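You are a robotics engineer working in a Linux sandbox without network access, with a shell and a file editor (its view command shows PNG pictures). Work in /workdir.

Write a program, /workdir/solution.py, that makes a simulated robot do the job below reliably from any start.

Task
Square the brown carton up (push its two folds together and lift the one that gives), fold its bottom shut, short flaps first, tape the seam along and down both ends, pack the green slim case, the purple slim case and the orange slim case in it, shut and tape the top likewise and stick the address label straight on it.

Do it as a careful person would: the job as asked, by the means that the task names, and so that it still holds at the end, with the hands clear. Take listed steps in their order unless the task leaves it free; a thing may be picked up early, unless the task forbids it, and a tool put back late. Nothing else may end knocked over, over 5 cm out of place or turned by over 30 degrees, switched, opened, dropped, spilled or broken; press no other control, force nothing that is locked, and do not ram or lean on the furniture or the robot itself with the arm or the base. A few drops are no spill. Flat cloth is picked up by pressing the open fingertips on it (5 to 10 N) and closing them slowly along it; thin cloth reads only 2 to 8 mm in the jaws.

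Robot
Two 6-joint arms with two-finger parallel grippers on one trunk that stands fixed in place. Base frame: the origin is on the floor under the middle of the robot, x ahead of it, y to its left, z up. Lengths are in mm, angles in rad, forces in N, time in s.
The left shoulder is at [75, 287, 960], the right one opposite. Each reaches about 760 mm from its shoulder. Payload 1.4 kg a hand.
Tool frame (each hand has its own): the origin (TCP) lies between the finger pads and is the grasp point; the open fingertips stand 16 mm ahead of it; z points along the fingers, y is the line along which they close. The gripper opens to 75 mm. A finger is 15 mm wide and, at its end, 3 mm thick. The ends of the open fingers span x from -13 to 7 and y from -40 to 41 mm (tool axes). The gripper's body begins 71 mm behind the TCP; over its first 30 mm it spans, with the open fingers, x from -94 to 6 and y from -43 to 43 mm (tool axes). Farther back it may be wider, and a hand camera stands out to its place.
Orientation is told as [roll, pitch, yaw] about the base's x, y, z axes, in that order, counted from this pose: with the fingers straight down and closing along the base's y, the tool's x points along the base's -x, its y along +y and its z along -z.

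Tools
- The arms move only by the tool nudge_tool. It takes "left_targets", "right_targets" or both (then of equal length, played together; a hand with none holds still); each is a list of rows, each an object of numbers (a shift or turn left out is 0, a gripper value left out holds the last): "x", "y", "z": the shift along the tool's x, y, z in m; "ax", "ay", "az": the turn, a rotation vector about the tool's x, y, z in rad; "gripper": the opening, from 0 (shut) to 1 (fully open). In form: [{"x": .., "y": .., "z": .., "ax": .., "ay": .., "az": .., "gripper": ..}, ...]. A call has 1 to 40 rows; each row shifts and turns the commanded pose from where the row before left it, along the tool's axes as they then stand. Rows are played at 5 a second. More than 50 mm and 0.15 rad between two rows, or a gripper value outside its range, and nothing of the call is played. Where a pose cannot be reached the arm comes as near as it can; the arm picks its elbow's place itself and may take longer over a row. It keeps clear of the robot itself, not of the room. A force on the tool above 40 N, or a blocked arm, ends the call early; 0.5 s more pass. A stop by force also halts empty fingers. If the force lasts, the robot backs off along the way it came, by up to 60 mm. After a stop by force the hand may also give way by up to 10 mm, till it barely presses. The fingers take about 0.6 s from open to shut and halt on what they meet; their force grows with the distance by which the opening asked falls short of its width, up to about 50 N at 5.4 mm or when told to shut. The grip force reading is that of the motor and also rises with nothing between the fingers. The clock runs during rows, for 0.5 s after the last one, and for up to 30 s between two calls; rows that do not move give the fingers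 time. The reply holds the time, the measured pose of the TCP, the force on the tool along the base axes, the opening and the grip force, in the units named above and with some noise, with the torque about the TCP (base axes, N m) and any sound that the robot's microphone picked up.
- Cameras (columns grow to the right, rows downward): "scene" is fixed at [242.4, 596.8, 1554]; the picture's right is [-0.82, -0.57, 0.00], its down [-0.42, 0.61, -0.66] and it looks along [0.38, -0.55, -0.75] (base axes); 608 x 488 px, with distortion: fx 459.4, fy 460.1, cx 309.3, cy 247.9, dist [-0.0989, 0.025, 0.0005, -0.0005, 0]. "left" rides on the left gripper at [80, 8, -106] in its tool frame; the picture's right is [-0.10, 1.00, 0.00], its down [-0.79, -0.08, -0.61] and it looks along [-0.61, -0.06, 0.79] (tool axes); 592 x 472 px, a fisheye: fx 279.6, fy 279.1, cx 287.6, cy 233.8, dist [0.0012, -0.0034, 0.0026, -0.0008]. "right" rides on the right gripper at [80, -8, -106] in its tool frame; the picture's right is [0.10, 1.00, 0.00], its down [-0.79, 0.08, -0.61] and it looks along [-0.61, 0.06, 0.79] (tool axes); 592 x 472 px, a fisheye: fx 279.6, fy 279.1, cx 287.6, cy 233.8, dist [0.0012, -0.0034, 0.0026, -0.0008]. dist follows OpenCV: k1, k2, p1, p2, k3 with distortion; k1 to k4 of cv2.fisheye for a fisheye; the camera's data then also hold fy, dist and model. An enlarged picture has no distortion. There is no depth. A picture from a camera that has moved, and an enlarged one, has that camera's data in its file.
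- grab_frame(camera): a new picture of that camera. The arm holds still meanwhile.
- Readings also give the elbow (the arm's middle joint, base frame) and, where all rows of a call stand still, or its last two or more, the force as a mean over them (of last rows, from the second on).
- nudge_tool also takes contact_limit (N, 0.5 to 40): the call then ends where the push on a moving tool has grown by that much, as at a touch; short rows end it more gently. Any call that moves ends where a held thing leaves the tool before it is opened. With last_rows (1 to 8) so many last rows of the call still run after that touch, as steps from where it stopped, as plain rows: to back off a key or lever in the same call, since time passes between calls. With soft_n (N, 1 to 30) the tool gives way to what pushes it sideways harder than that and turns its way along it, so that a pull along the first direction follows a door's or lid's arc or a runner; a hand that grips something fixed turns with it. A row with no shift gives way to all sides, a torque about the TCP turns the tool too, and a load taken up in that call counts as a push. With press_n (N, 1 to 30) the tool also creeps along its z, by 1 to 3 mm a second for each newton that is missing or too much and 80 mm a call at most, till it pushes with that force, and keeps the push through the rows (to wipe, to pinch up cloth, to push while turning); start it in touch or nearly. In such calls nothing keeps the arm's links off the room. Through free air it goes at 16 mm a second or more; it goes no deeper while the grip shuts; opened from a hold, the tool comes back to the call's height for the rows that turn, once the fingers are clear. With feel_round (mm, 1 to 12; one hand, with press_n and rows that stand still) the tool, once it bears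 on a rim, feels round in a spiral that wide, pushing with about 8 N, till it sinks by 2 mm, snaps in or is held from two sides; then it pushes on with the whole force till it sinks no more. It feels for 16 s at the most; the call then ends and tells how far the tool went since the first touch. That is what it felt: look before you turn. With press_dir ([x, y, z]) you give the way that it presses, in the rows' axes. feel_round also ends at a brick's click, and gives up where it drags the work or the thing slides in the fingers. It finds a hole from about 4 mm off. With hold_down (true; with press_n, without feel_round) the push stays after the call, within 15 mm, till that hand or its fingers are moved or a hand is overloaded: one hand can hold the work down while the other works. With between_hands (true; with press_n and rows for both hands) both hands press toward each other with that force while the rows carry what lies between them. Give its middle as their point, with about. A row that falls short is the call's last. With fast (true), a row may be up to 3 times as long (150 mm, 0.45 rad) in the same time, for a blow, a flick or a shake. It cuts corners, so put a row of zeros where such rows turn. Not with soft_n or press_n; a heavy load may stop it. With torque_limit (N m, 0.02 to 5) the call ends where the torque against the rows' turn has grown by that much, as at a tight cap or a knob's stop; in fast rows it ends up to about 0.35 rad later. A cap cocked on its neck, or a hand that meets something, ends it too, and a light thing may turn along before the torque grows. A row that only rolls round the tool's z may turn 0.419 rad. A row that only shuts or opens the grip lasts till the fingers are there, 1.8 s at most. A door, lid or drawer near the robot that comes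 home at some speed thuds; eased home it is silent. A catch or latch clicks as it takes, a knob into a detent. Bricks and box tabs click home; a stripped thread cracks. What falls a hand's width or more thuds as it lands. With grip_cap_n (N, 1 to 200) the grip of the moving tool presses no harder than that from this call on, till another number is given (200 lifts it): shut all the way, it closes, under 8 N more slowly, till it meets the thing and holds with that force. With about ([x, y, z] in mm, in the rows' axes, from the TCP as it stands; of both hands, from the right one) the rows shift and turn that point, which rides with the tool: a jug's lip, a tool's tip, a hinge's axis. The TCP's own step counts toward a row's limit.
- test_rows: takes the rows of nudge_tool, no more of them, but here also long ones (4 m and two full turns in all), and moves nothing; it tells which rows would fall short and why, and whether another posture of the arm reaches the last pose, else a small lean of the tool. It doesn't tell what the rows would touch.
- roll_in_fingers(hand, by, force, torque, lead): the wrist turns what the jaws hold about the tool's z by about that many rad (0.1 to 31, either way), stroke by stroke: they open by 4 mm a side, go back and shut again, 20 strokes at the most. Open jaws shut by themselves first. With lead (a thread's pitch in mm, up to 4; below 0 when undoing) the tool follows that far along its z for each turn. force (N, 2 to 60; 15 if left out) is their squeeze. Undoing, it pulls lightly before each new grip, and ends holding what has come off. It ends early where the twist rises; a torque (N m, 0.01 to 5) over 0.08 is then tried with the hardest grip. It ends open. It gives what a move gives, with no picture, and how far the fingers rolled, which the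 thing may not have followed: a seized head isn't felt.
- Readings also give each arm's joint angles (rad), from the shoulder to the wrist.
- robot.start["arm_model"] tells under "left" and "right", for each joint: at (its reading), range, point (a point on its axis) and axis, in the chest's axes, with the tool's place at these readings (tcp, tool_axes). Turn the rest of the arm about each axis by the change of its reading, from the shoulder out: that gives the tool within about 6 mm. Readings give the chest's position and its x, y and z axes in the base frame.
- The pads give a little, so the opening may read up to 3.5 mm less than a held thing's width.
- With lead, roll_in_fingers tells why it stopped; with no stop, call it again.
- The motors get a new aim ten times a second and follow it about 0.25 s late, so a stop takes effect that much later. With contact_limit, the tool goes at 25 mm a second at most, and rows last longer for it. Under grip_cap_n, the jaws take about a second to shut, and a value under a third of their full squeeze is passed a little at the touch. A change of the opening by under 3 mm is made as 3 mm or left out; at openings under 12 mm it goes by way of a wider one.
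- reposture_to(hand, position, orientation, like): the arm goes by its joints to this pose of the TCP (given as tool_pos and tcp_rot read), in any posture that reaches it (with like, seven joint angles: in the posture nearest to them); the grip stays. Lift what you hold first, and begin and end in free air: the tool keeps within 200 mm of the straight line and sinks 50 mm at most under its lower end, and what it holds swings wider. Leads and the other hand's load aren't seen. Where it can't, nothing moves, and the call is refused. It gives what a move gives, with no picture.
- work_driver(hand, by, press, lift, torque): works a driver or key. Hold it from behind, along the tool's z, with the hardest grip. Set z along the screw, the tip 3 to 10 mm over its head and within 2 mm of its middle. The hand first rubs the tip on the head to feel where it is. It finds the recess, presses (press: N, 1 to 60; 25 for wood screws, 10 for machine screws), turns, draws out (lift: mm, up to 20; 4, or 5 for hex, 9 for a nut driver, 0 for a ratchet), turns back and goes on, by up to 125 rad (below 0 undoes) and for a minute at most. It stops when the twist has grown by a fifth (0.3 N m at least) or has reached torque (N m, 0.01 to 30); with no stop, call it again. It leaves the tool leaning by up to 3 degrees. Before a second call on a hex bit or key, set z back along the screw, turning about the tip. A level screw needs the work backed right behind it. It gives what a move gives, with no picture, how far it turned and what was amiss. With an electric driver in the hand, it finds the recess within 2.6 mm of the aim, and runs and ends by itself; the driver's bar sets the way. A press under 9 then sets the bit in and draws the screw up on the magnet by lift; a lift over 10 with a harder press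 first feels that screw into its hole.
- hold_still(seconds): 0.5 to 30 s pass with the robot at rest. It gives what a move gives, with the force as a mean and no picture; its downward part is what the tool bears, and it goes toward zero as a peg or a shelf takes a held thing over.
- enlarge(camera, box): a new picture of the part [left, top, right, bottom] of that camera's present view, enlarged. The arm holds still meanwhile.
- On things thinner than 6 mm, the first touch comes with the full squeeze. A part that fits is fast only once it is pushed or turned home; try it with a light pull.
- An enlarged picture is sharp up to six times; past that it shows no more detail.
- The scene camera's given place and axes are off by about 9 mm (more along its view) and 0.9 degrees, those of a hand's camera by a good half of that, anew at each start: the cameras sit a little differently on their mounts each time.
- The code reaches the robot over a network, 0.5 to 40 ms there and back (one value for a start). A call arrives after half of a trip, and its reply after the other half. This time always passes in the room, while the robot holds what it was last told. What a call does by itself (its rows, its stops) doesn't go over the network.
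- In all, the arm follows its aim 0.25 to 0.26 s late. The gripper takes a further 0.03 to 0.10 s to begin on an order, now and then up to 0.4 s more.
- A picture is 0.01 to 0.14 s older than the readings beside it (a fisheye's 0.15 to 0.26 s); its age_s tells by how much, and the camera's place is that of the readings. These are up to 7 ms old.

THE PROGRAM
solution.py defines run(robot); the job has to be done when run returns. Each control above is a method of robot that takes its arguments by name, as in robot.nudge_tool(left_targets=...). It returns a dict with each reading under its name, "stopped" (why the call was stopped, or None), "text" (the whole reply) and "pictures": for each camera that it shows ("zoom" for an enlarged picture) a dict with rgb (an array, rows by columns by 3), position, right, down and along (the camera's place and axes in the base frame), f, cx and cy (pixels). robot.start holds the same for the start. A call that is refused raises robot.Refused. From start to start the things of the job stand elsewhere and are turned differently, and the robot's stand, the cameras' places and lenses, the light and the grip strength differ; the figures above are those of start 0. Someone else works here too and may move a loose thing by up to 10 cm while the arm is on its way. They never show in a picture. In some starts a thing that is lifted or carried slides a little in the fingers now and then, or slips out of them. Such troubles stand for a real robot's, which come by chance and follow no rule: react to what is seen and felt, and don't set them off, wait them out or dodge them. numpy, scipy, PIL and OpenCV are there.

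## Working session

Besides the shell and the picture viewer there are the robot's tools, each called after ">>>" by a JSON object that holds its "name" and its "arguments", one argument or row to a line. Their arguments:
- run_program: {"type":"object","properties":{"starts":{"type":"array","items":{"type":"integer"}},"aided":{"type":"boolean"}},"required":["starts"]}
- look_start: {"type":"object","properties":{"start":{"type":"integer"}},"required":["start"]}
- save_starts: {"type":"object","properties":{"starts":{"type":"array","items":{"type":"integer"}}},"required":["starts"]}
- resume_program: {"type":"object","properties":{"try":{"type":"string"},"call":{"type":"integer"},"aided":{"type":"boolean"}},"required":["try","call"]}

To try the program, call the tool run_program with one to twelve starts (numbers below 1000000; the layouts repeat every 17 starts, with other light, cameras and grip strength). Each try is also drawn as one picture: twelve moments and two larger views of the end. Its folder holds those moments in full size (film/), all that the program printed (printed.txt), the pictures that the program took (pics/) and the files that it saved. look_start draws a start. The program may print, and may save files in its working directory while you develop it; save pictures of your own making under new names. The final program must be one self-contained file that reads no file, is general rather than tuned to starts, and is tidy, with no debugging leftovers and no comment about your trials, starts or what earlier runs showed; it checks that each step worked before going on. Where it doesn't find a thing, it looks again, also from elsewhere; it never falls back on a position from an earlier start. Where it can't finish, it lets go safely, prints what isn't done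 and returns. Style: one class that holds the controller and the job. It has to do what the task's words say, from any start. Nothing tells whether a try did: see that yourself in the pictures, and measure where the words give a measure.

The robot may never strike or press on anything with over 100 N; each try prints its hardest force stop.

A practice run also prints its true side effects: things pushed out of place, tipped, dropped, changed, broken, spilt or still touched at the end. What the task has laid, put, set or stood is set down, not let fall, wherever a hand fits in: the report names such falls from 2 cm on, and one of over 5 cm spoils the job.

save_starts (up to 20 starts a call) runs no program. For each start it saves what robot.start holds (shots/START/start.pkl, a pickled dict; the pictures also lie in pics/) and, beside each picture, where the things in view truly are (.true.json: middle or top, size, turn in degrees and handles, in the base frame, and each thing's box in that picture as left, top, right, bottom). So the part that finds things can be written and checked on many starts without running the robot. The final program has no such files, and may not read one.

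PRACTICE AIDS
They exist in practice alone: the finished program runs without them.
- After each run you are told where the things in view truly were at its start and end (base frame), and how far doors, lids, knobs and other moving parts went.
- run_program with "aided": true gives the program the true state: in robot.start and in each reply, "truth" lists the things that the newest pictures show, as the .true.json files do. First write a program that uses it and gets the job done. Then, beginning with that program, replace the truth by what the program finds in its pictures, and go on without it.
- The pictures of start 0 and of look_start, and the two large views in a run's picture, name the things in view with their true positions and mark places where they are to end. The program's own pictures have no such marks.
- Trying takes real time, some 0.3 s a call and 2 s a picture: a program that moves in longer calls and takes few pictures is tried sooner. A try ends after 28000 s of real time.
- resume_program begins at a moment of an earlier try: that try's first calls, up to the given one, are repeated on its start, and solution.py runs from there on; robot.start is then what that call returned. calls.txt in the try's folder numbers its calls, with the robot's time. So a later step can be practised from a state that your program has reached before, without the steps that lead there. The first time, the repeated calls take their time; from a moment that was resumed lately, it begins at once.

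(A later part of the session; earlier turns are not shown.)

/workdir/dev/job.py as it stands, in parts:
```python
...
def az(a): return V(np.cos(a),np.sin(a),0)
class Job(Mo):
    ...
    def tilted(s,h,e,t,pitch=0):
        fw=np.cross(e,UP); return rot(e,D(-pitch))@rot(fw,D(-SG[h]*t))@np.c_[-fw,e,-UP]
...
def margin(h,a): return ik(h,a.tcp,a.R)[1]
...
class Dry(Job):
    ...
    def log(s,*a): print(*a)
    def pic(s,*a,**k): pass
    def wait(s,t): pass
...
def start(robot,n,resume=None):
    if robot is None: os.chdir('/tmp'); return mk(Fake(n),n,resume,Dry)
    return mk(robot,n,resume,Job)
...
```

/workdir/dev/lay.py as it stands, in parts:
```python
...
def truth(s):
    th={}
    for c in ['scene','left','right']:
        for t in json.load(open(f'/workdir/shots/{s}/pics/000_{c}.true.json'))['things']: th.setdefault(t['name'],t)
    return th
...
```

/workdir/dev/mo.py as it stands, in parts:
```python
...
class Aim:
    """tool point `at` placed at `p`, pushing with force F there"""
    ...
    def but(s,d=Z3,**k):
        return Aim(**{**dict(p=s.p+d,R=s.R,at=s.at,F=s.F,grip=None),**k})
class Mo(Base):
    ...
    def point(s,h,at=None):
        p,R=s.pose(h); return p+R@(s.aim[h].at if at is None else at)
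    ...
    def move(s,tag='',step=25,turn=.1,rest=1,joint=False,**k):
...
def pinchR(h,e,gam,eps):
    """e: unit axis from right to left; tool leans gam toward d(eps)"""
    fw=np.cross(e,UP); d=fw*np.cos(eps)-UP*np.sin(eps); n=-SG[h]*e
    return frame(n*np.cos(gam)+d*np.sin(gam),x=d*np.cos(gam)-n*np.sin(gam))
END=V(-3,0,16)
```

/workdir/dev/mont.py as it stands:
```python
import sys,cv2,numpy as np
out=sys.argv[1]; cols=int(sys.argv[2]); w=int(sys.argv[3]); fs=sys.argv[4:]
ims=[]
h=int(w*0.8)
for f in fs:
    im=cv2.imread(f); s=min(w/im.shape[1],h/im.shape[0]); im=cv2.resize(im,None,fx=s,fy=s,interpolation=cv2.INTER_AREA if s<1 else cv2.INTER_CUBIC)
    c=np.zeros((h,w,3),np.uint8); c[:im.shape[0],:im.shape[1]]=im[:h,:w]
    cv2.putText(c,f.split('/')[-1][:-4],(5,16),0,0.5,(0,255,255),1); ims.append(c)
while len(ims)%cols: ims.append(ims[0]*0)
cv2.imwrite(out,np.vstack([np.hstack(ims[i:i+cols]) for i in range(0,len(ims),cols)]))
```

```bash
cd /workdir; cat dev/mo.py dev/job.py; cat solution.py; cat dev/last.sh
```

```text
"""motion layer: aims are wanted poses + force; friction and load are fed forward"""
from base import *
LEAD={'left':np.array([[8.3,22.5,12,18,19,16],[-3.8,-21,-25.5,-15.5,-15,-14]])/1000,
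      'right':np.array([[5.2,18.5,13.5,16.5,16,14],[-7.8,-22,-16.5,-19,-20.5,-17]])/1000}
Z3=np.zeros(3); UP=V(0,0,1)
class Aim:
    """tool point `at` placed at `p`, pushing with force F there"""
    def __init__(s,p,R,at=Z3,F=Z3,grip=None,T=None):
        s.R=R; s.at=np.asarray(at,float); s.p=np.asarray(p,float); s.F=np.asarray(F,float); s.grip=grip
    @property
    def tcp(s): return s.p-s.R@s.at
    def but(s,d=Z3,**k):
        return Aim(**{**dict(p=s.p+d,R=s.R,at=s.at,F=s.F,grip=None),**k})
class Mo(Base):
    def __init__(s,robot,resume=None):
        Base.__init__(s,robot,resume)
        s.aim={h:Aim(*s.pose(h)) for h in H}; s.lead={h:np.zeros(6) for h in H}; s.load={h:(0,Z3) for h in H}; s.mem={}
        if resume and 'aim' in s.hist[-1]:
            e=s.hist[-1]; s.aim={h:Aim(**e['aim'][h]) for h in H}; s.lead=dict(e['lead']); s.load=dict(e['load']); s.mem=dict(e.get('mem',{})); s.truth={**e.get('truth',{}),**s.truth}
        elif resume:
            for h in H: s.lead[h]=np.clip(ik(h,*s.cmd[h])[0]-ik(h,*s.pose(h))[0],LEAD[h][1],LEAD[h][0])
    def record(s,tag=''):
        s.hist.append(dict(n=s.n,tag=tag,cmd=dict(s.cmd),aim={h:dict(vars(a)) for h,a in s.aim.items()},lead=dict(s.lead),load=dict(s.load),mem=dict(s.mem),truth=dict(s.truth),r={a:b for a,b in s.r.items() if a not in('pictures','arm_model','truth')}))
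        pickle.dump(s.hist,open('hist.pkl','wb'))
    def point(s,h,at=None):
        p,R=s.pose(h); return p+R@(s.aim[h].at if at is None else at)
    def show(s,tag,hands):
        for h in hands:
            a=s.aim[h]; p,R=s.pose(h); c=p+R@a.at
            s.log(f"#{s.n} t={s.r['clock']} {tag} {h[0]} p{c} e{c-a.p} r{np.degrees(rv(R@a.R.T))} F{np.round(s.r[h+'_force']).astype(int)} g{s.r[h+'_grip_width']}".replace('  ',' '))
        for l in s.last['text'].split('\n'):
            if not l.startswith(('clock','stops so','left_','right_','chest','left joints','right joints')): s.log('     >>',l[:260])
    def command(s,h,a,q):
        W,com=s.load[h]; lift=W*UP
        wrench=np.r_[a.F+lift,(np.cross(a.R@a.at,a.F)+np.cross(a.R@com,lift))/1000]
        return fk(h,np.clip(q+s.lead[h]+jac(h,q).T@wrench/KP,LO+.002,HI-.002))
    def between(s,h,a,b,t,joint):
        pa=a.tcp+a.R@b.at
        if joint:
            p,R=fk(h,(1-t)*ik(h,a.tcp,a.R)[0]+t*ik(h,b.tcp,b.R)[0]); p=p+R@b.at
        else: p,R=pa+t*(b.p-pa),a.R@Ro.from_rotvec(t*rv(a.R.T@b.R)).as_matrix()
        return Aim(p,R,b.at,a.F+t*(b.F-a.F),b.grip)
    def move(s,tag='',step=25,turn=.1,rest=1,joint=False,**k):
        W={h:k.pop(h) for h in H if h in k}; W={h:[v] if isinstance(v,Aim) else list(v) for h,v in W.items()}
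        rows={h:[] for h in W}; worst=9; cur=dict(s.cmd); Q={h:ik(h,s.aim[h].tcp,s.aim[h].R)[0] for h in W}
        for i in range(max(map(len,W.values()))):
            A={h:s.aim[h] for h in W}; B={h:v[min(i,len(v)-1)] for h,v in W.items()}
            n=max(max(np.linalg.norm(B[h].p-A[h].tcp-A[h].R@B[h].at)/step,np.linalg.norm(rv(A[h].R.T@B[h].R))/turn,np.linalg.norm(B[h].F-A[h].F)/4,
                  np.abs(ik(h,B[h].tcp,B[h].R)[0]-Q[h]).max()/turn*joint,1) for h in W); n=int(np.ceil(n-1e-6))
            for j in range(1,n+1):
                nx={}
                for h in W:
                    a=s.between(h,A[h],B[h],j/n,joint); q,m=ik(h,a.tcp,a.R); dq=q-Q[h]; Q[h]=q
                    if m<worst: worst=m; wq=(h,q)
                    s.lead[h]=np.clip(s.lead[h]+dq*12,np.minimum(LEAD[h][1]*.9,s.lead[h]),np.maximum(LEAD[h][0]*.9,s.lead[h]))
                    nx[h]=(*s.command(h,a,q),a.grip)
                m=max(len(s.seg(cur[h],nx[h],49,.148)) for h in W)
                for h in W: rows[h]+=s.seg(cur[h],nx[h],n=m); cur[h]=nx[h]
            for h in W: s.aim[h]=B[h]
        if worst<0.05: s.log('   !! margin',tag,wq[0],round(worst,2),np.round(wq[1],2).tolist())
        if worst<-0.03: raise RuntimeError('margin '+tag)
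        r=s.play(tag,**{h:v+[v[-1]]*rest for h,v in rows.items()},**k)
        if r['stopped']:
            for h in H: s.aim[h]=Aim(s.point(h),s.pose(h)[1],s.aim[h].at); s.lead[h]=np.zeros(6); s.cmd[h]=s.pose(h)
        return r
    def settle(s,*hands,tol=1.2,n=4):
        for _ in range(n):
            todo={}
            for h in hands:
                a=s.aim[h]; p,R=s.pose(h); d=a.p-p-R@a.at
                if np.linalg.norm(d)<tol: continue
                e=ik(h,a.tcp,a.R)[0]-ik(h,p,R)[0]; L=s.lead[h]
                now=L+e
                s.lead[h]=np.where(np.abs(e)<.002,L,np.where(e*now>0,np.where(np.abs(now)>.006,L+e,np.where(e>0,*LEAD[h])*.7),np.where(e>0,*LEAD[h])*.7))
                s.lead[h]=np.clip(s.lead[h],LEAD[h][1]*2.2,LEAD[h][0]*2.2); todo[h]=a
            if not todo: break
            s.move('settle',**todo)
    def grip(s,h,w,rows=3,**k): return s.move('grip',rest=rows,**{h:s.aim[h].but(grip=w)},**k)
    def by(s,h,d,tag='by',**k): return s.move(tag,**{h:s.aim[h].but(d)},**k)
    def T(s,name): return s.truth['brown carton'+(' '+name if name else '')]
def start(robot,n,resume=None): return mk(robot,n,resume,Mo)
def finger(side,w): return V(-3,side*(w/2+1),16)
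def pinchR(h,e,gam,eps):
    """e: unit axis from right to left; tool leans gam toward d(eps)"""
    fw=np.cross(e,UP); d=fw*np.cos(eps)-UP*np.sin(eps); n=-SG[h]*e
    return frame(n*np.cos(gam)+d*np.sin(gam),x=d*np.cos(gam)-n*np.sin(gam))
END=V(-3,0,16)
from mo import *
def az(a): return V(np.cos(a),np.sin(a),0)
class Job(Mo):
    quiet=False
    def keep(s,n): return False if s.quiet else n in('brown carton','brown carton left wall')
    def show(s,*a):
        if not s.quiet or s.last['stopped']: Mo.show(s,*a)
    def flat(s):
        """fold A, and unit vector from C to A"""
        s.truth={}; s.pic('scene')
        L={'':(0,0),'left wall':(25,0),'back wall':(-170,0),'right wall':(-195,0)}
        for n,(o,d) in dict(front=(0,94),left=(25,90),back=(-170,94),right=(-195,90)).items(): L[n+' top flap']=(o,d); L[n+' bottom flap']=(o,-d)
        for cam in H+(None,):
            P=[(complex(L[n][1],L[n][0]),complex(*s.T(n)['centre'][:2])) for n in L if ('brown carton '+n).strip() in s.truth]
            if len(P)>2 or not cam: break
            s.pic(cam)
        a,b=np.array(P).T; r=((b-b.mean())*np.conj(a-a.mean())).sum(); r/=abs(r); A=b.mean()+r*(110j-a.mean())
        return V(A.real,A.imag,742),V(-r.imag,r.real,0)
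    def tilted(s,h,e,t,pitch=0):
        fw=np.cross(e,UP); return rot(e,D(-pitch))@rot(fw,D(-SG[h]*t))@np.c_[-fw,e,-UP]
    def drag(s,A1,e1):
        A,e=s.flat()
        if np.linalg.norm(A-A1)<10 and e@e1>.999: return A,e
        def both(A,e,z,F): return {h:Aim(A-e*d+UP*z,s.tilted(h,e,22,15),TIP,-UP*F,0) for h,d in(('left',25),('right',235))}
        s.move('above',**both(A,e,60,0)); s.move('press',**both(A,e,8,6),step=15)
        p0={h:s.point(h) for h in H}; a0=both(A,e,8,6); a1=both(A1,e1,8,6); want={h:p0[h]+a1[h].p-a0[h].p for h in H}
        for h in H: d=a1[h].p-a0[h].p; a1[h].F=a1[h].F+3*d/(np.linalg.norm(d)+5)
        s.move('drag',**a1,step=10)
        for _ in range(2):
            er={h:(want[h]-s.point(h))*V(1,1,0) for h in H}
            if max(map(np.linalg.norm,er.values()))<5: break
            s.move('more',**{h:s.aim[h].but(er[h]) for h in H},step=6)
        s.move('ease',**{h:Aim(s.point(h),s.aim[h].R,TIP,-2*UP) for h in H}); s.move('lift',**{h:s.aim[h].but(UP*80+SG[h]*e1*60,F=Z3) for h in H})
        return s.flat()
def margin(h,a): return ik(h,a.tcp,a.R)[1]
def best(h,aims,enough=.22):
    """first aim with enough room to the joint limits, else the roomiest"""
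    return max(aims,key=lambda a:min(margin(h,a),enough))
class Dry(Job):
    def play(s,tag='',**k):
        for h in H:
            if h in k:
                a=s.aim[h]; s.cmd[h]=k[h][-1][:2]; s.r[h+'_tool_pos']=a.tcp; s.r[h+'_tcp_rot']=R2rpy(a.R)
                s.log(tag,h[0],a.p,'m%.2f'%margin(h,a),np.round(ik(h,a.tcp,a.R)[0],2).tolist())
        s.last=dict(stopped=None,text=''); return s.last
    def log(s,*a): print(*a)
    def pic(s,*a,**k): pass
    def wait(s,t): pass
class Fake:
    def __init__(s,n): s.start=pickle.load(open(f'/workdir/shots/{n}/start.pkl','rb'))
def start(robot,n,resume=None):
    if robot is None: os.chdir('/tmp'); return mk(Fake(n),n,resume,Dry)
    return mk(robot,n,resume,Job)
def square(s,A,e,yc,wR=19,F=16):
    fw=np.cross(e,UP); RL=s.tilted('left',e,22); RR=s.tilted('right',e,23); f=V(-3,wR/2+2.2,16)
    C=A-e*390; C[2]=740+(wR+4.4)*np.sin(D(23))
    s.move(left=Aim(A+e*10+UP*50,RL,TIP,grip=0),right=Aim(C-e*6+UP*50,RR,f,grip=wR))
    s.move(left=Aim(A+e*10,RL,TIP,(0,0,-3)),right=Aim(C-e*6,RR,f,(0,0,-3)),step=12)
    s.move('touch',left=Aim(A-e*2,RL,TIP,-2*e-3*UP),right=Aim(C+e*2,RR,f,2*e-3*UP),step=6); C=s.point('right'); A=s.point('left')
    s.move('squeeze',left=Aim(A,RL,TIP,-F*e-4*UP),right=Aim(C,RR,f,F*e-4*UP))
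    s.mem['sq']=(A,C,e,f); arc(s,yc)
def arc(s,yc,F=16,skip=0,hold=0):
    A,C,e,f=s.mem['sq']; B=(A-220*e+C+170*e)/2; B[2]=C[2]-6; go=yc+85-B[1]
    def both(th,ro,F,tl,tr,k=0):
        o=B+e*go*k; a=o+217*(e*np.cos(D(ro))+UP*np.sin(D(ro))); c=o+168*(-e*np.cos(D(th-ro))+UP*np.sin(D(th-ro))); u=unit(c-a)*F
        c[2]=max(c[2],B[2]+6)
        P=range(0,50,5) if th>20 else [0]
        return dict(left=best('left',[Aim(a,s.tilted('left',e,tl,p),TIP,u-UP*(3 if ro==0 else 1)) for p in P]),right=best('right',[Aim(c,s.tilted('right',e,tr,p),f,-u-UP*(ro>0)) for p in P]))
    def seq(*L): return {h:[both(*l)[h] for l in L] for h in H}
    if not skip: s.move('arc',**seq((8,0,F,22,23),(15,0,F-1,22,28),(25,0,11,22,35)),step=7); s.pic('right')
    if not skip: s.move('arc',**seq((40,8,8,30,42,.1),(60,24,6,45,50,.3),(90,38,4.5,55,55,.6),(110,45,4,60,58,.8),(128,50,4,62,60,1)),step=10); s.pic('right'); s.pic('left')
    if hold: s.wait(hold)
    s.move('back',**seq((108,46,1.5,60,55,1)),step=10); s.pic('right')
    s.move('roll',**seq((106,75,1.5,52,45,1),(102,100,1,45,38,1)),step=10); s.pic('right'); s.pic('left')
    L=s.aim['left']
    s.move('off',left=[L.but(e*25+UP*25,F=Z3),L.but(e*130+UP*30,F=Z3,R=s.tilted('left',e,45,25))],right=[s.aim['right'].but(-e*15+UP*5,F=Z3),s.aim['right'].but(-e*50+UP*90,F=Z3)],step=12); s.wait(2); s.zoom(V(435,100,820),260); s.pic('right')
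Job.square=square
import sys; sys.path.insert(0,'/workdir/dev')
from job import *
def run(robot):
    b=start(robot,4,('039_start4',18)); b.quiet=True
    arc(b,90,skip=1,hold=20); b.quiet=False
    for i in range(3): b.pic('right'); b.quiet=True; b.wait(8); b.quiet=False
#!/bin/bash
# usage: last.sh [cols] [width]  -> prints log of the newest run, montage in dev/a.png
cd /workdir; d=$(ls -d runs/*/ | tail -1); echo $d; cat $d/log.txt | cut -c1-${3:-330}; grep -A8 Traceback $d/printed.txt | tail -12
ls $d/p[0-9]*.png >/dev/null 2>&1 && python3 dev/mont.py dev/a.png ${1:-4} ${2:-400} $d/p[0-9]*.png
```

```bash
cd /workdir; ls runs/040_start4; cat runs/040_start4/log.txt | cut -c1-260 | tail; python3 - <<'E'
import pickle
h=pickle.load(open('/workdir/runs/040_start4/hist.pkl','rb'))
for k,v in h[-1]['truth'].items(): print(k,v)
E
```

```text
calls.txt
film
film.png
hist.pkl
log.txt
p021_right.pkl
p021_right.png
p023_right.pkl
p023_right.png
p024_left.pkl
p024_left.png
p027_zoom.pkl
p027_zoom.png
p028_right.pkl
p028_right.png
p029_right.pkl
p029_right.png
p031_right.pkl
p031_right.png
p033_right.pkl
p033_right.png
pics
printed.txt
solution.py
#21 T 
#23 T 
#24 T 
#27 T 
#28 T 
#29 T brown carton:[442, 170, 853] y91 t93 | left wall:93
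#31 T brown carton:[442, 170, 853] y91 t93 | left wall:93
#33 T brown carton:[442, 170, 853] y91 t93 | left wall:93
brown carton {'name': 'brown carton', 'centre': [442.0, 170.0, 853.0], 'size': [220.0, 101.0, 4.0], 'yaw': 91.0, 'tilt': 93, 'foot_top_z': [744.0, 963.0]}
green slim case {'name': 'green slim case', 'centre': [317.0, -175.0, 759.0], 'size': [154.0, 52.0, 38.0], 'yaw': -90.0, 'tilt': 0, 'foot_top_z': [740.0, 778.0]}
brown carton inside {'name': 'brown carton inside', 'top': [399.0, 82.0, 850.0], 'size': [208.0, 158.0], 'yaw': 91.0}
purple slim case {'name': 'purple slim case', 'centre': [401.0, -175.0, 759.0], 'size': [154.0, 52.0, 38.0], 'yaw': -90.0, 'tilt': 0, 'foot_top_z': [740.0, 778.0]}
orange slim case {'name': 'orange slim case', 'centre': [485.0, -175.0, 759.0], 'size': [154.0, 52.0, 38.0], 'yaw': -90.0, 'tilt': 0, 'foot_top_z': [740.0, 778.0]}
address label {'name': 'address label', 'centre': [605.0, -180.0, 815.0], 'size': [76.0, 114.0, 0.0], 'yaw': -90.0, 'tilt': 0, 'foot_top_z': [814.0, 816.0]}
brown carton back wall {'name': 'brown carton back wall', 'centre': [446.0, -4.0, 853.0], 'moves': 'turns', 'axis': [-1.0, -0.03, 0.0], 'pivot': [446.0, 3.0, 744.0], 'now': 87.4, 'shut_open': [90.0, 0.0]}
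brown carton right bottom flap {'name': 'brown carton right bottom flap', 'centre': [354.0, 86.0, 742.0], 'handles': [[318.0, 112.0, 742.0]], 'moves': 'turns', 'axis': [-0.03, 1.0, 0.0], 'pivot': [397.0, 87.0, 742.0], 'now': 0.1, 'shut_open': [90.0, 0.0]}
brown carton back bottom flap {'name': 'brown carton back bottom flap', 'centre': [352.0, -6.0, 853.0], 'handles': [[317.0, -5.0, 818.0]], 'moves': 'turns', 'axis': [0.0, 0.05, -1.0], 'pivot': [395.0, -5.0, 853.0], 'now': 0.0, 'shut_open': [90.0, 0.0]}
red tape gun {'name': 'red tape gun', 'centre': [469.0, 484.0, 769.0], 'size': [307.0, 125.0, 58.0], 'yaw': 10.0, 'tilt': 0, 'foot_top_z': [740.0, 798.0], 'handles': [[380.0, 451.0, 769.0]]}
brown carton back top flap {'name': 'brown carton back top flap', 'centre': [540.0, -1.0, 853.0], 'handles': [[575.0, 0.0, 853.0]], 'moves': 'turns', 'axis': [0.0, -0.05, 1.0], 'pivot': [497.0, -2.0, 853.0], 'now': 0.0, 'shut_open': [90.0, 0.0]}
brown carton left wall {'name': 'brown carton left wall', 'centre': [444.0, 78.0, 965.0], 'moves': 'turns', 'axis': [-1.0, -0.03, 0.0], 'pivot': [446.0, -7.0, 963.0], 'now': 92.6, 'shut_open': [90.0, 0.0]}
brown carton left bottom flap {'name': 'brown carton left bottom flap', 'centre': [354.0, 76.0, 965.0], 'handles': [[320.0, 48.0, 965.0]], 'moves': 'turns', 'axis': [0.03, -1.0, 0.0], 'pivot': [397.0, 77.0, 965.0], 'now': 0.0, 'shut_open': [90.0, 0.0]}
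brown carton left top flap {'name': 'brown carton left top flap', 'centre': [534.0, 80.0, 965.0], 'handles': [[569.0, 81.0, 965.0]], 'moves': 'turns', 'axis': [-0.03, 1.0, 0.0], 'pivot': [491.0, 79.0, 965.0], 'now': 0.0, 'shut_open': [90.0, 0.0]}
brown carton front bottom flap {'name': 'brown carton front bottom flap', 'centre': [348.0, 168.0, 853.0], 'handles': [[313.0, 165.0, 889.0]], 'moves': 'turns', 'axis': [0.0, -0.05, 1.0], 'pivot': [391.0, 169.0, 853.0], 'now': 0.0, 'shut_open': [90.0, 0.0]}
brown carton front top flap {'name': 'brown carton front top flap', 'centre': [535.0, 172.0, 853.0], 'handles': [[570.0, 173.0, 853.0]], 'moves': 'turns', 'axis': [0.0, 0.05, -1.0], 'pivot': [492.0, 171.0, 853.0], 'now': 0.0, 'shut_open': [90.0, 0.0]}
brown carton right wall {'name': 'brown carton right wall', 'centre': [443.0, 83.0, 760.0], 'moves': 'turns', 'axis': [-1.0, -0.02, -0.03], 'pivot': [442.0, 167.0, 747.0], 'now': 109.2, 'shut_open': [90.0, 0.0]}
brown carton right top flap {'name': 'brown carton right top flap', 'centre': [533.0, 84.0, 763.0], 'handles': [[568.0, 85.0, 764.0]], 'moves': 'turns', 'axis': [0.01, -0.98, 0.18], 'pivot': [490.0, 84.0, 762.0], 'now': 0.0, 'shut_open': [90.0, 0.0]}
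label feeder {'name': 'label feeder', 'centre': [631.0, -180.0, 777.0], 'size': [120.0, 118.0, 75.0], 'yaw': -90.0, 'tilt': 0, 'foot_top_z': [740.0, 815.0]}
```

View /workdir/start0/pics/000_scene.png

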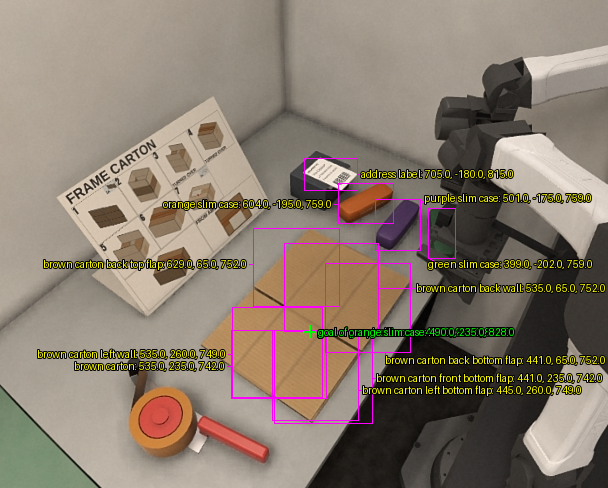

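View /workdir/dev/a.png

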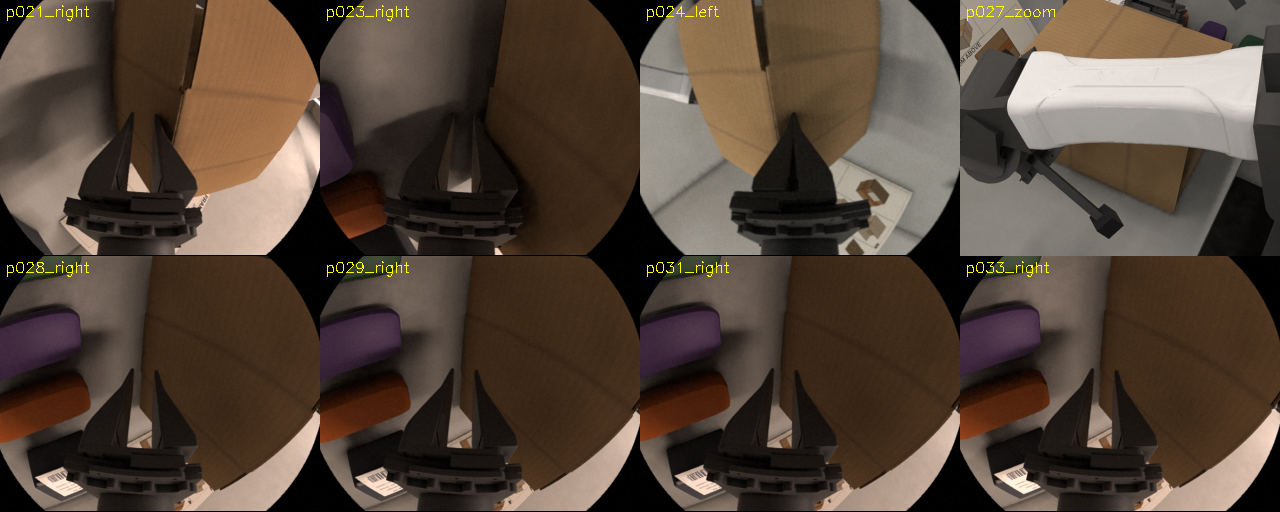

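```bash
cd /workdir; cat >> dev/job.py <<'E'
def pinch(c,e,half,gam,eps,F,w=60,grip=None):
    return {h:Aim(c+SG[h]*e*half,pinchR(h,e,D(gam),D(eps)),END,-SG[h]*e*F,grip) for h in H}
def seqs(L): return {h:[l[h] for l in L] for h in H}
E
cat > solution.py <<'E'
import sys; sys.path.insert(0,'/workdir/dev')
from job import *
def run(robot):
    b=start(robot,4,('040_start4',33))
    c=V(444,82,853); e=az(D(91)); e1=az(D(110)); g=25; e0=25
    b.move('clear',right=b.aim['right'].but(V(0,-30,70)),left=b.aim['left'].but(V(0,40,0)))
    b.move('ready',**pinch(c+UP*25,e,125,g,e0,0,grip=60),joint=True)
    b.move('near',**pinch(c,e,95,g,e0,0)); b.pic('scene')
    b.move('touch',**pinch(c,e,87,g,e0,7),step=5)
    hw=np.linalg.norm(b.point('left')-b.point('right'))/2; b.log('half',hw)
    b.move('lift',**pinch(c+UP*70,e,hw,g,e0+5,7),step=12); b.pic('scene')
    b.move('turn',**seqs([pinch(V(425,70,925),az(D(100)),hw,g,e0+45,7),pinch(V(405,60,905),e1,hw,g,e0+90,7)]),step=12,turn=.08); b.pic('scene')
    b.move('down',**pinch(V(405,60,874),e1,hw,g,e0+90,7),step=8); b.pic('scene')
    b.move('off',**pinch(V(405,60,876),e1,135,g,e0+90,0),step=10); b.pic('scene'); b.pic('left'); b.pic('right')
if __name__=='__main__': run(None)
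E
python3 solution.py
```

```text
clear l [441.6 307.3 987.3] m0.27 [-0.36, 0.44, 1.38, 1.27, 0.7, -0.52]
clear r [441.6 -72.9 909.6] m0.61 [0.24, 0.63, 1.4, 0.93, 0.93, 0.31]
ready l [441.8 207.  878. ] m0.23 [-0.19, 0.4, 2.57, -0.72, 0.29, -1.83]
ready r [446.2 -43.  878. ] m0.30 [0.36, 0.54, 2.53, -1.24, 0.76, -1.36]
near l [442.3 177.  853. ] m0.34 [-0.08, 0.56, 2.61, -1.1, 0.38, -1.65]
near r [445.7 -13.  853. ] m0.20 [0.45, 0.68, 2.47, -1.34, 0.85, -1.33]
touch l [442.5 169.  853. ] m0.37 [-0.05, 0.57, 2.62, -1.14, 0.4, -1.61]
touch r [445.5  -5.  853. ] m0.20 [0.47, 0.69, 2.45, -1.34, 0.87, -1.33]
half 87.0
lift l [442.5 169.  923. ] m0.37 [-0.05, 0.17, 2.55, -0.59, 0.41, -1.62]
lift r [445.5  -5.  923. ] m0.61 [0.47, 0.35, 2.43, -0.92, 0.85, -1.28]
   !! margin turn right -0.51 [0.32, 1.35, 0.24, 2.04, 0.45, -1.63]Traceback (most recent call last):
  File "/workdir/solution.py", line 15, in <module>
    if __name__=='__main__': run(None)
                             ~~~^^^^^^
  File "/workdir/solution.py", line 12, in run
    b.move('turn',**seqs([pinch(V(425,70,925),az(D(100)),hw,g,e0+45,7),pinch(V(405,60,905),e1,hw,g,e0+90,7)]),step=12,turn=.08); b.pic('scene')
    ~~~~~~^^^^^^^^^^^^^^^^^^^^^^^^^^^^^^^^^^^^^^^^^^^^^^^^^^^^^^^^^^^^^^^^^^^^^^^^^^^^^^^^^^^^^^^^^^^^^^^^^^^^^^^^^^^^^^^^^^^^^
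  File "/workdir/dev/mo.py", line 61, in move
    if worst<-0.03: raise RuntimeError('margin '+tag)
                    ^^^^^^^^^^^^^^^^^^^^^^^^^^^^^^^^^
RuntimeError: margin turn
```

```bash
cd /workdir; cat > /tmp/t1.py <<'E'
import sys; sys.path.insert(0,'/workdir/dev')
from job import *
def m(h,c,psi,g,eps):
    e=az(D(90+psi)); a=pinch(c,e,87,g,eps,0)[h]; return margin(h,a)
G=range(-35,31,5)
for c,psi in ((V(444,82,853),0),(V(480,82,853),0),(V(430,70,925),10),(V(405,60,876),20),(V(405,60,876),0),(V(440,60,876),20),(V(405,0,876),20),(V(380,0,876),0)):
  for h in H:
    print(c,psi,h[0],' '.join('%d:%.2f/%d'%((eps,)+max((round(min(m(h,c,psi,g,eps),.4),2),g) for g in G)) for eps in range(-15,166,15)))
E
python3 /tmp/t1.py
```

```text
[444.  82. 853.] 0 l -15:-0.42/-5 0:-0.27/10 15:0.16/20 30:0.40/30 45:0.40/30 60:0.40/30 75:0.40/30 90:0.40/30 105:0.33/30 120:-0.04/30 135:-0.39/15 150:-0.67/10 165:-0.57/-20
[444.  82. 853.] 0 r -15:0.07/-5 0:0.01/-10 15:-0.02/30 30:0.34/30 45:0.40/30 60:0.40/30 75:0.40/30 90:0.40/30 105:0.40/30 120:0.40/30 135:0.27/25 150:0.20/0 165:0.19/0
[480.  82. 853.] 0 l -15:-0.57/-5 0:-0.14/10 15:0.24/20 30:0.40/30 45:0.40/30 60:0.40/30 75:0.40/30 90:0.40/30 105:0.21/30 120:-0.24/25 135:-0.66/30 150:-0.76/-20 165:-0.42/-20
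[480.  82. 853.] 0 r -15:0.11/-5 0:0.07/-5 15:0.09/30 30:0.40/30 45:0.40/30 60:0.40/30 75:0.40/30 90:0.40/30 105:0.40/30 120:0.35/25 135:0.21/20 150:0.21/0 165:0.21/0
[430.  70. 925.] 10 l -15:-0.04/-5 0:-0.13/0 15:0.13/30 30:0.32/15 45:0.40/30 60:0.40/30 75:0.40/30 90:0.40/30 105:0.40/30 120:0.34/25 135:0.17/15 150:0.03/10 165:0.02/0
[430.  70. 925.] 10 r -15:0.04/0 0:0.14/5 15:0.37/30 30:0.40/30 45:0.40/30 60:0.40/30 75:0.40/30 90:0.40/30 105:0.39/25 120:0.19/15 135:0.04/10 150:0.05/-5 165:0.11/-5
[405.  60. 876.] 20 l -15:0.15/-25 0:-0.24/-20 15:-0.61/30 30:0.01/30 45:0.11/15 60:0.25/30 75:0.40/30 90:0.40/30 105:0.40/30 120:0.40/30 135:0.33/30 150:0.25/30 165:0.07/20
[405.  60. 876.] 20 r -15:-0.50/20 0:0.01/10 15:0.34/25 30:0.40/30 45:0.40/30 60:0.40/30 75:0.40/30 90:0.40/30 105:0.02/30 120:-0.50/30 135:-0.69/30 150:-0.60/-20 165:-0.26/-20
[405.  60. 876.] 0 l -15:-0.28/-5 0:-0.31/5 15:0.11/15 30:0.31/25 45:0.40/30 60:0.40/30 75:0.40/30 90:0.40/30 105:0.40/30 120:0.14/25 135:-0.16/15 150:-0.41/10 165:-0.59/5
[405.  60. 876.] 0 r -15:0.03/-20 0:-0.09/-10 15:-0.09/30 30:0.33/30 45:0.40/30 60:0.40/30 75:0.40/30 90:0.40/30 105:0.40/30 120:0.40/30 135:0.30/30 150:0.14/20 165:0.12/5
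[440.  60. 876.] 20 l -15:0.12/-25 0:-0.29/-15 15:-0.38/30 30:0.14/30 45:0.24/30 60:0.38/30 75:0.40/30 90:0.40/30 105:0.40/30 120:0.40/30 135:0.33/30 150:0.24/30 165:0.09/5
[440.  60. 876.] 20 r -15:-0.41/20 0:0.08/15 15:0.40/30 30:0.40/30 45:0.40/30 60:0.40/30 75:0.40/30 90:0.29/30 105:-0.32/30 120:-0.54/30 135:-0.74/-25 150:-0.50/-25 165:-0.16/-20
[405.   0. 876.] 20 l -15:-0.07/-15 0:-0.30/-25 15:-0.39/30 30:0.09/30 45:0.20/30 60:0.31/30 75:0.40/30 90:0.40/30 105:0.40/30 120:0.40/30 135:0.35/30 150:0.28/10 165:0.17/15
[405.   0. 876.] 20 r -15:-0.70/0 0:-0.08/15 15:0.30/30 30:0.23/30 45:0.17/30 60:0.16/30 75:0.18/30 90:0.21/30 105:-0.13/30 120:-0.64/30 135:-0.79/30 150:-0.87/-35 165:-0.52/-30
[380.   0. 876.] 0 l -15:0.06/-10 0:-0.28/-5 15:-0.20/10 30:0.22/25 45:0.37/15 60:0.40/30 75:0.40/30 90:0.40/30 105:0.40/30 120:0.40/30 135:0.23/20 150:0.09/15 165:-0.01/5
[380.   0. 876.] 0 r -15:0.06/-10 0:-0.28/-5 15:-0.20/10 30:0.22/25 45:0.37/15 60:0.40/30 75:0.40/30 90:0.40/30 105:0.40/30 120:0.40/30 135:0.23/20 150:0.09/15 165:-0.01/5
```

```bash
cd /workdir; sed -i 's/e1=az(D(110))/e1=az(D(93))/; s/az(D(100))/e/' solution.py; python3 solution.py | tail -7
```

```text
lift r [445.5  -5.  923. ] m0.61 [0.47, 0.35, 2.43, -0.92, 0.85, -1.28]
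turn l [400.4 146.9 905. ] m0.29 [0.01, 0.61, 1.6, 1.25, 0.41, -1.44]
turn r [409.6 -26.9 905. ] m0.36 [0.31, 0.65, 1.53, 0.83, 0.4, -0.94]
down l [400.4 146.9 874. ] m0.38 [0.01, 0.66, 1.65, 1.15, 0.41, -1.44]
down r [409.6 -26.9 874. ] m0.36 [0.31, 0.69, 1.58, 0.73, 0.4, -0.94]
off l [397.9 194.8 876. ] m0.12 [-0.12, 0.73, 1.56, 1.41, 0.47, -1.7]
off r [412.1 -74.8 876. ] m0.36 [0.19, 0.73, 1.51, 1.03, 0.4, -1.23]
```

>>> {"name": "resume_program", "arguments": {
  "try": "040_start4",
  "call": 33,
  "aided": true
}}

```text
start 4: the program ran to its end; ended at 98 s after 15 calls; force stops 0; side effects: none; picture: runs/041_start4/film.png
truly, at the start (base frame, mm): brown carton middle [435.0, 235.0, 742.0], turned -90.0 degrees; green slim case middle [317.0, -175.0, 759.0], turned -90.0 degrees; brown carton inside top [390.0, 235.0, 828.0], turned -90.0 degrees; purple slim case middle [401.0, -175.0, 759.0], turned -90.0 degrees; orange slim case middle [485.0, -175.0, 759.0], turned -90.0 degrees; address label middle [605.0, -180.0, 815.0], turned -90.0 degrees; brown carton right bottom flap middle [345.0, 40.0, 745.0], turned to -0.0 degrees (shut 90.0, open 0.0); brown carton back bottom flap middle [341.0, 65.0, 752.0], turned to 0.0 degrees (shut 90.0, open 0.0); brown carton back wall middle [435.0, 65.0, 752.0], turned to 178.0 degrees (shut 90.0, open 0.0); brown carton front bottom flap middle [341.0, 235.0, 742.0], turned to 0.0 degrees (shut 90.0, open 0.0); brown carton left bottom flap middle [345.0, 260.0, 749.0], turned to 0.0 degrees (shut 90.0, open 0.0); brown carton back top flap middle [529.0, 65.0, 752.0], turned to 0.0 degrees (shut 90.0, open 0.0); brown carton left wall middle [435.0, 260.0, 749.0], turned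 to 2.0 degrees (shut 90.0, open 0.0); label feeder middle [631.0, -180.0, 777.0], turned -90.0 degrees; brown carton front top flap middle [529.0, 235.0, 742.0], turned to 0.0 degrees (shut 90.0, open 0.0); brown carton left top flap middle [525.0, 260.0, 749.0], turned to 0.0 degrees (shut 90.0, open 0.0)
truly, at the end (base frame, mm): brown carton middle [463.0, 143.0, 849.0], turned -85.0 degrees; green slim case middle [317.0, -175.0, 759.0], turned -90.0 degrees; purple slim case middle [401.0, -175.0, 759.0], turned -90.0 degrees; orange slim case middle [485.0, -175.0, 759.0], turned -90.0 degrees; address label middle [605.0, -180.0, 815.0], turned -90.0 degrees; brown carton back bottom flap middle [385.0, -38.0, 850.0], turned to 0.0 degrees (shut 90.0, open 0.0); brown carton front bottom flap middle [370.0, 134.0, 849.0], turned to 1.3 degrees (shut 90.0, open 0.0); brown carton back wall middle [479.0, -30.0, 850.0], turned to 105.5 degrees (shut 90.0, open 0.0); brown carton left bottom flap middle [379.0, 78.0, 958.0], turned to -0.7 degrees (shut 90.0, open 0.0); brown carton left wall middle [468.0, 86.0, 957.0], turned to 74.5 degrees (shut 90.0, open 0.0); brown carton front top flap middle [557.0, 151.0, 849.0], turned to -0.0 degrees (shut 90.0, open 0.0); brown carton back top flap middle [572.0, -22.0, 850.0], turned to 0.1 degrees (shut 90.0, open 0.0); brown carton right bottom flap middle [384.0, 20.0, 743.0], turned to 1.1 degrees (shut 90.0, open 0.0); brown carton right wall middle [474.0, 27.0, 742.0], turned to 74.5 degrees (shut 90.0, open 0.0); brown carton left top flap middle [558.0, 94.0, 957.0], turned to 0.0 degrees (shut 90.0, open 0.0); brown carton right top flap middle [563.0, 35.0, 743.0], turned to 1.2 degrees (shut 90.0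, open 0.0)
truly, parts that move: brown carton right bottom flap turns from 90 (shut) to 0 (open) degrees: -0 at the start, -0 to 1.1 on the way, 1.1 at the end; brown carton back bottom flap turns from 90 (shut) to 0 (open) degrees: 0 at the start, 0 to 0 on the way, 0 at the end; brown carton back wall turns from 90 (shut) to 0 (open) degrees: 178 at the start, 45.7 to 178 on the way, 105.5 at the end; brown carton front bottom flap turns from 90 (shut) to 0 (open) degrees: 0 at the start, 0 to 6.3 on the way, 1.3 at the end; brown carton left bottom flap turns from 90 (shut) to 0 (open) degrees: 0 at the start, -0.7 to 0 on the way, -0.7 at the end; brown carton back top flap turns from 90 (shut) to 0 (open) degrees: 0 at the start, 0 to 0.1 on the way, 0.1 at the end; brown carton left wall turns from 90 (shut) to 0 (open) degrees: 2 at the start, 2 to 134.3 on the way, 74.5 at the end; brown carton front top flap turns from 90 (shut) to 0 (open) degrees: 0 at the start, 0 to 0 on the way, -0 at the end
```

```bash
cd /workdir; dev/last.sh 4 400
```

```text
runs/041_start4/
#34 t=78.8 clear l p[440.8 306.6 986.4] e[-0.8 -0.7 -0.9] r[ 0.2 0.1 -0.4] F[-5 -4 -2] g0.0
#34 t=78.8 clear r p[438.6 -72. 904.9] e[-3.  0.9 -4.7] r[-0.1 0.6 0.6] F[ 0 1 -3] g18.9
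#35 t=84.9 ready l p[441.1 207.9 875.2] e[-0.7 0.9 -2.8] r[-0.1 0.7 0.4] F[ 3 1 -3] g59.6
#35 t=84.9 ready r p[446.2 -44.4 874.8] e[-0. -1.4 -3.2] r[-0.3 0.8 -0. ] F[ 3 0 -4] g59.9
#36 t=86.0 near l p[438.5 177.2 848.4] e[-3.8 0.2 -4.6] r[-0.2 1.3 0.1] F[1 2 2] g59.6
#36 t=86.0 near r p[445.3 -13.4 852.3] e[-0.4 -0.4 -0.7] r[0. 0.3 0. ] F[-2 -2 4] g59.9
#37 T brown carton:[442, 170, 853] y91 t93 | left wall:93
#38 t=87.3 touch l p[439.9 170. 849.9] e[-2.5 1. -3.1] r[-0.4 1.4 0.1] F[0 8 2] g59.6
#38 t=87.3 touch r p[444.2 -4.5 854.9] e[-1.3 0.5 1.9] r[ 0.4 -0.1 0.8] F[ -3 -10  4] g59.9
half 87.31706610750312
#39 t=89.2 lift l p[445.3 170.1 925.6] e[2.9 0.8 2.6] r[-0.3 -0.3 0.2] F[ 0 4 -5] g59.6
#39 t=89.2 lift r p[439.3 -4.1 917.4] e[-6.2 1.2 -5.6] r[0. 1.2 1.2] F[-2 -5 -5] g59.9
#40 T brown carton:[447, 169, 929] y-154 t87 | left wall:82
#41 t=93.9 turn l p[403.5 135.1 915.4] e[ 3.1 -12.1 10.4] r[-3.4 -0.5 -0. ] F[-6 1 0] g59.6
#41 t=93.9 turn r p[408.6 -17.8 915.2] e[-1.  9.4 10.2] r[ 2.6 -1.4 1.1] F[-7 -2 0] g59.9
#42 T brown carton:[475, 136, 909] y-94 t74 | left wall:54
#43 t=95.5 down l p[399.1 136.8 885.2] e[ -1.3 -10.4 11.2] r[-3.1 0.8 0.2] F[-2 9 2] g59.9
#43 t=95.5 down r p[415.8 -26.3 888.8] e[ 6.2 0.9 14.8] r[ 2.5 -0.8 -0.3] F[ 0 -7 5] g59.9
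#44 T brown carton:[473, 141, 879] y-93 t76 | left wall:66
#45 t=97.3 off l p[401.8 193.6 877.5] e[ 3.9 -1.3 1.5] r[-0. -0.5 -0.1] F[-4 -3 1] g59.6
#45 t=97.3 off r p[411.5 -75.6 877.7] e[-0.5 -0.8 1.7] r[ 0.2 -0.  0.2] F[-7 1 0] g59.9
#46 T left wall:74
#47 T brown carton:[463, 143, 849] y-85 t74 | left wall:74
#48 T brown carton:[463, 143, 849] y-85 t74 | left wall:74
```

View /workdir/dev/a.png

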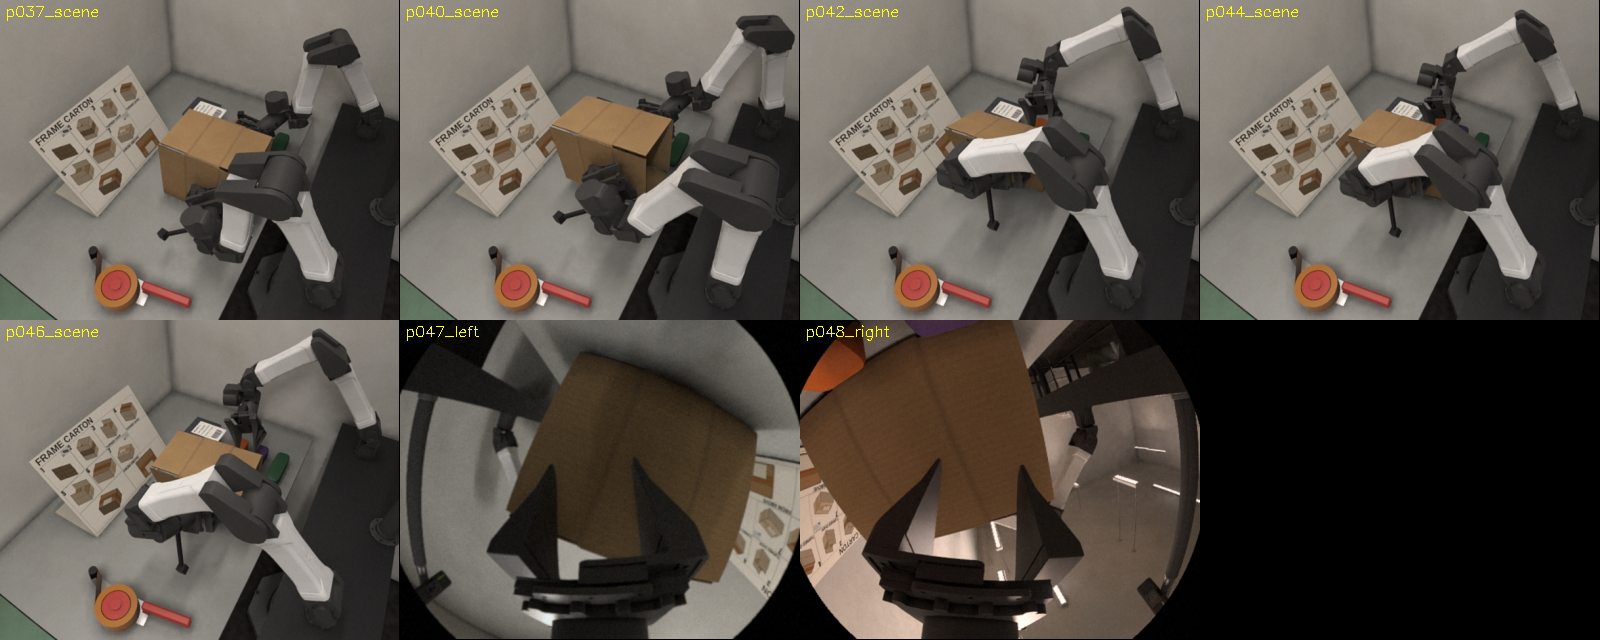

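```bash
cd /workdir
cat > solution.py <<'E'
import sys; sys.path.insert(0,'/workdir/dev')
from job import *
def run(robot):
    b=start(robot,4,('040_start4',33)); b.quiet=True
    def now(tag):
        b.pic('left'); b.log(tag,b.r['clock'],' '.join('%s:%s'%(n[13:],t.get('now',t['centre'])) for n,t in b.truth.items() if n in('brown carton','brown carton left wall','brown carton left bottom flap')),b.point('left'),b.r['left_force'])
    e=az(D(91))
    b.move('up',right=b.aim['right'].but(V(0,-40,170),R=b.tilted('right',e,40,20)),left=b.aim['left'].but(V(0,0,40)))
    Rr=b.tilted('right',e,50,20)
    b.move('over',right=Aim(V(450,70,1000),Rr,TIP,grip=0))
    b.move('press',right=Aim(V(450,70,967),Rr,TIP,-5*UP),step=8)
    hinge=V(397,85,965)
    def at(th,out=2,r=60):
        p=hinge+r*V(-np.cos(D(th)),0,-np.sin(D(th)))+out*V(-np.sin(D(th)),0,np.cos(D(th)))
        return Aim(p,Rz(D(-40))@b.tilted('left',V(0,1,0),0,np.interp(th,[0,90],[40,70])),TIP,grip=0)
    b.move('over',left=at(0,40)); now('start')
    for th,hold in((45,0),(90,0),(90,20),(115,0),(115,10),(115,30)):
        b.move('fold',left=[at(t) for t in np.linspace(0,th,8)],step=20); now('held %d'%th)
        if hold: b.wait(hold); now('waited %d'%hold)
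        b.move('back',left=[at(t,25) for t in np.linspace(th,0,6)],step=20); now('free'); b.wait(5); now('5s later')
if __name__=='__main__': run(None)
E
python3 solution.py | grep -E "!!|Error"
```

```text
(no output)
```

>>> {"name": "resume_program", "arguments": {
  "try": "040_start4",
  "call": 33,
  "aided": true
}}

```text
start 4: the program ran to its end; ended at 216 s after 47 calls; force stops 0; side effects: parcel left bottom is still touched; picture: runs/042_start4/film.png
truly, at the start (base frame, mm): brown carton middle [435.0, 235.0, 742.0], turned -90.0 degrees; green slim case middle [317.0, -175.0, 759.0], turned -90.0 degrees; brown carton inside top [390.0, 235.0, 828.0], turned -90.0 degrees; purple slim case middle [401.0, -175.0, 759.0], turned -90.0 degrees; orange slim case middle [485.0, -175.0, 759.0], turned -90.0 degrees; address label middle [605.0, -180.0, 815.0], turned -90.0 degrees; brown carton right bottom flap middle [345.0, 40.0, 745.0], turned to -0.0 degrees (shut 90.0, open 0.0); brown carton back bottom flap middle [341.0, 65.0, 752.0], turned to 0.0 degrees (shut 90.0, open 0.0); brown carton back wall middle [435.0, 65.0, 752.0], turned to 178.0 degrees (shut 90.0, open 0.0); brown carton front bottom flap middle [341.0, 235.0, 742.0], turned to 0.0 degrees (shut 90.0, open 0.0); brown carton left bottom flap middle [345.0, 260.0, 749.0], turned to 0.0 degrees (shut 90.0, open 0.0); brown carton back top flap middle [529.0, 65.0, 752.0], turned to 0.0 degrees (shut 90.0, open 0.0); brown carton left wall middle [435.0, 260.0, 749.0], turned to 2.0 degrees (shut 90.0, open 0.0); label feeder middle [631.0, -180.0, 777.0], turned -90.0 degrees; brown carton front top flap middle [529.0, 235.0, 742.0], turned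 to 0.0 degrees (shut 90.0, open 0.0); brown carton left top flap middle [525.0, 260.0, 749.0], turned to 0.0 degrees (shut 90.0, open 0.0)
truly, at the end (base frame, mm): brown carton middle [575.0, 129.0, 849.0], turned 51.0 degrees; green slim case middle [317.0, -175.0, 759.0], turned -90.0 degrees; brown carton inside top [491.0, 88.0, 820.0], turned 51.0 degrees; purple slim case middle [401.0, -175.0, 759.0], turned -90.0 degrees; orange slim case middle [485.0, -175.0, 759.0], turned -90.0 degrees; address label middle [605.0, -180.0, 815.0], turned -90.0 degrees; brown carton left bottom flap middle [429.0, 83.0, 944.0], turned to 11.3 degrees (shut 90.0, open 0.0); brown carton left wall middle [501.0, 31.0, 954.0], turned to 109.1 degrees (shut 90.0, open 0.0); brown carton back bottom flap middle [396.0, 42.0, 846.0], turned to -1.8 degrees (shut 90.0, open 0.0); brown carton back wall middle [473.0, -12.0, 848.0], turned to 70.9 degrees (shut 90.0, open 0.0); brown carton left top flap middle [574.0, -22.0, 956.0], turned to 0.0 degrees (shut 90.0, open 0.0); brown carton front bottom flap middle [499.0, 185.0, 847.0], turned to -1.4 degrees (shut 90.0, open 0.0); brown carton back top flap middle [550.0, -66.0, 850.0], turned to 0.0 degrees (shut 90.0, open 0.0); brown carton front top flap middle [651.0, 75.0, 851.0], turned to 0.0 degrees (shut 90.0, open 0.0); brown carton right bottom flap middle [474.0, 139.0, 742.0], turned to 1.2 degrees (shut 90.0, open 0.0); brown carton right wall middle [547.0, 87.0, 743.0], turned to 109.1 degrees (shut 90.0, open 0.0)
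truly, parts that move: brown carton right bottom flap turns from 90 (shut) to 0 (open) degrees: -0 at the start, -0 to 1.2 on the way, 1.2 at the end; brown carton back bottom flap turns from 90 (shut) to 0 (open) degrees: 0 at the start, -1.8 to 0 on the way, -1.8 at the end; brown carton back wall turns from 90 (shut) to 0 (open) degrees: 178 at the start, 70.9 to 178 on the way, 70.9 at the end; brown carton front bottom flap turns from 90 (shut) to 0 (open) degrees: 0 at the start, -1.5 to 0 on the way, -1.4 at the end; brown carton left bottom flap turns from 90 (shut) to 0 (open) degrees: 0 at the start, -8.8 to 76.1 on the way, 11.3 at the end; brown carton back top flap turns from 90 (shut) to 0 (open) degrees: 0 at the start, 0 to 0 on the way, 0 at the end; brown carton left wall turns from 90 (shut) to 0 (open) degrees: 2 at the start, 2 to 109.1 on the way, 109.1 at the end; brown carton front top flap turns from 90 (shut) to 0 (open) degrees: 0 at the start, 0 to 0 on the way, 0 at the end
```

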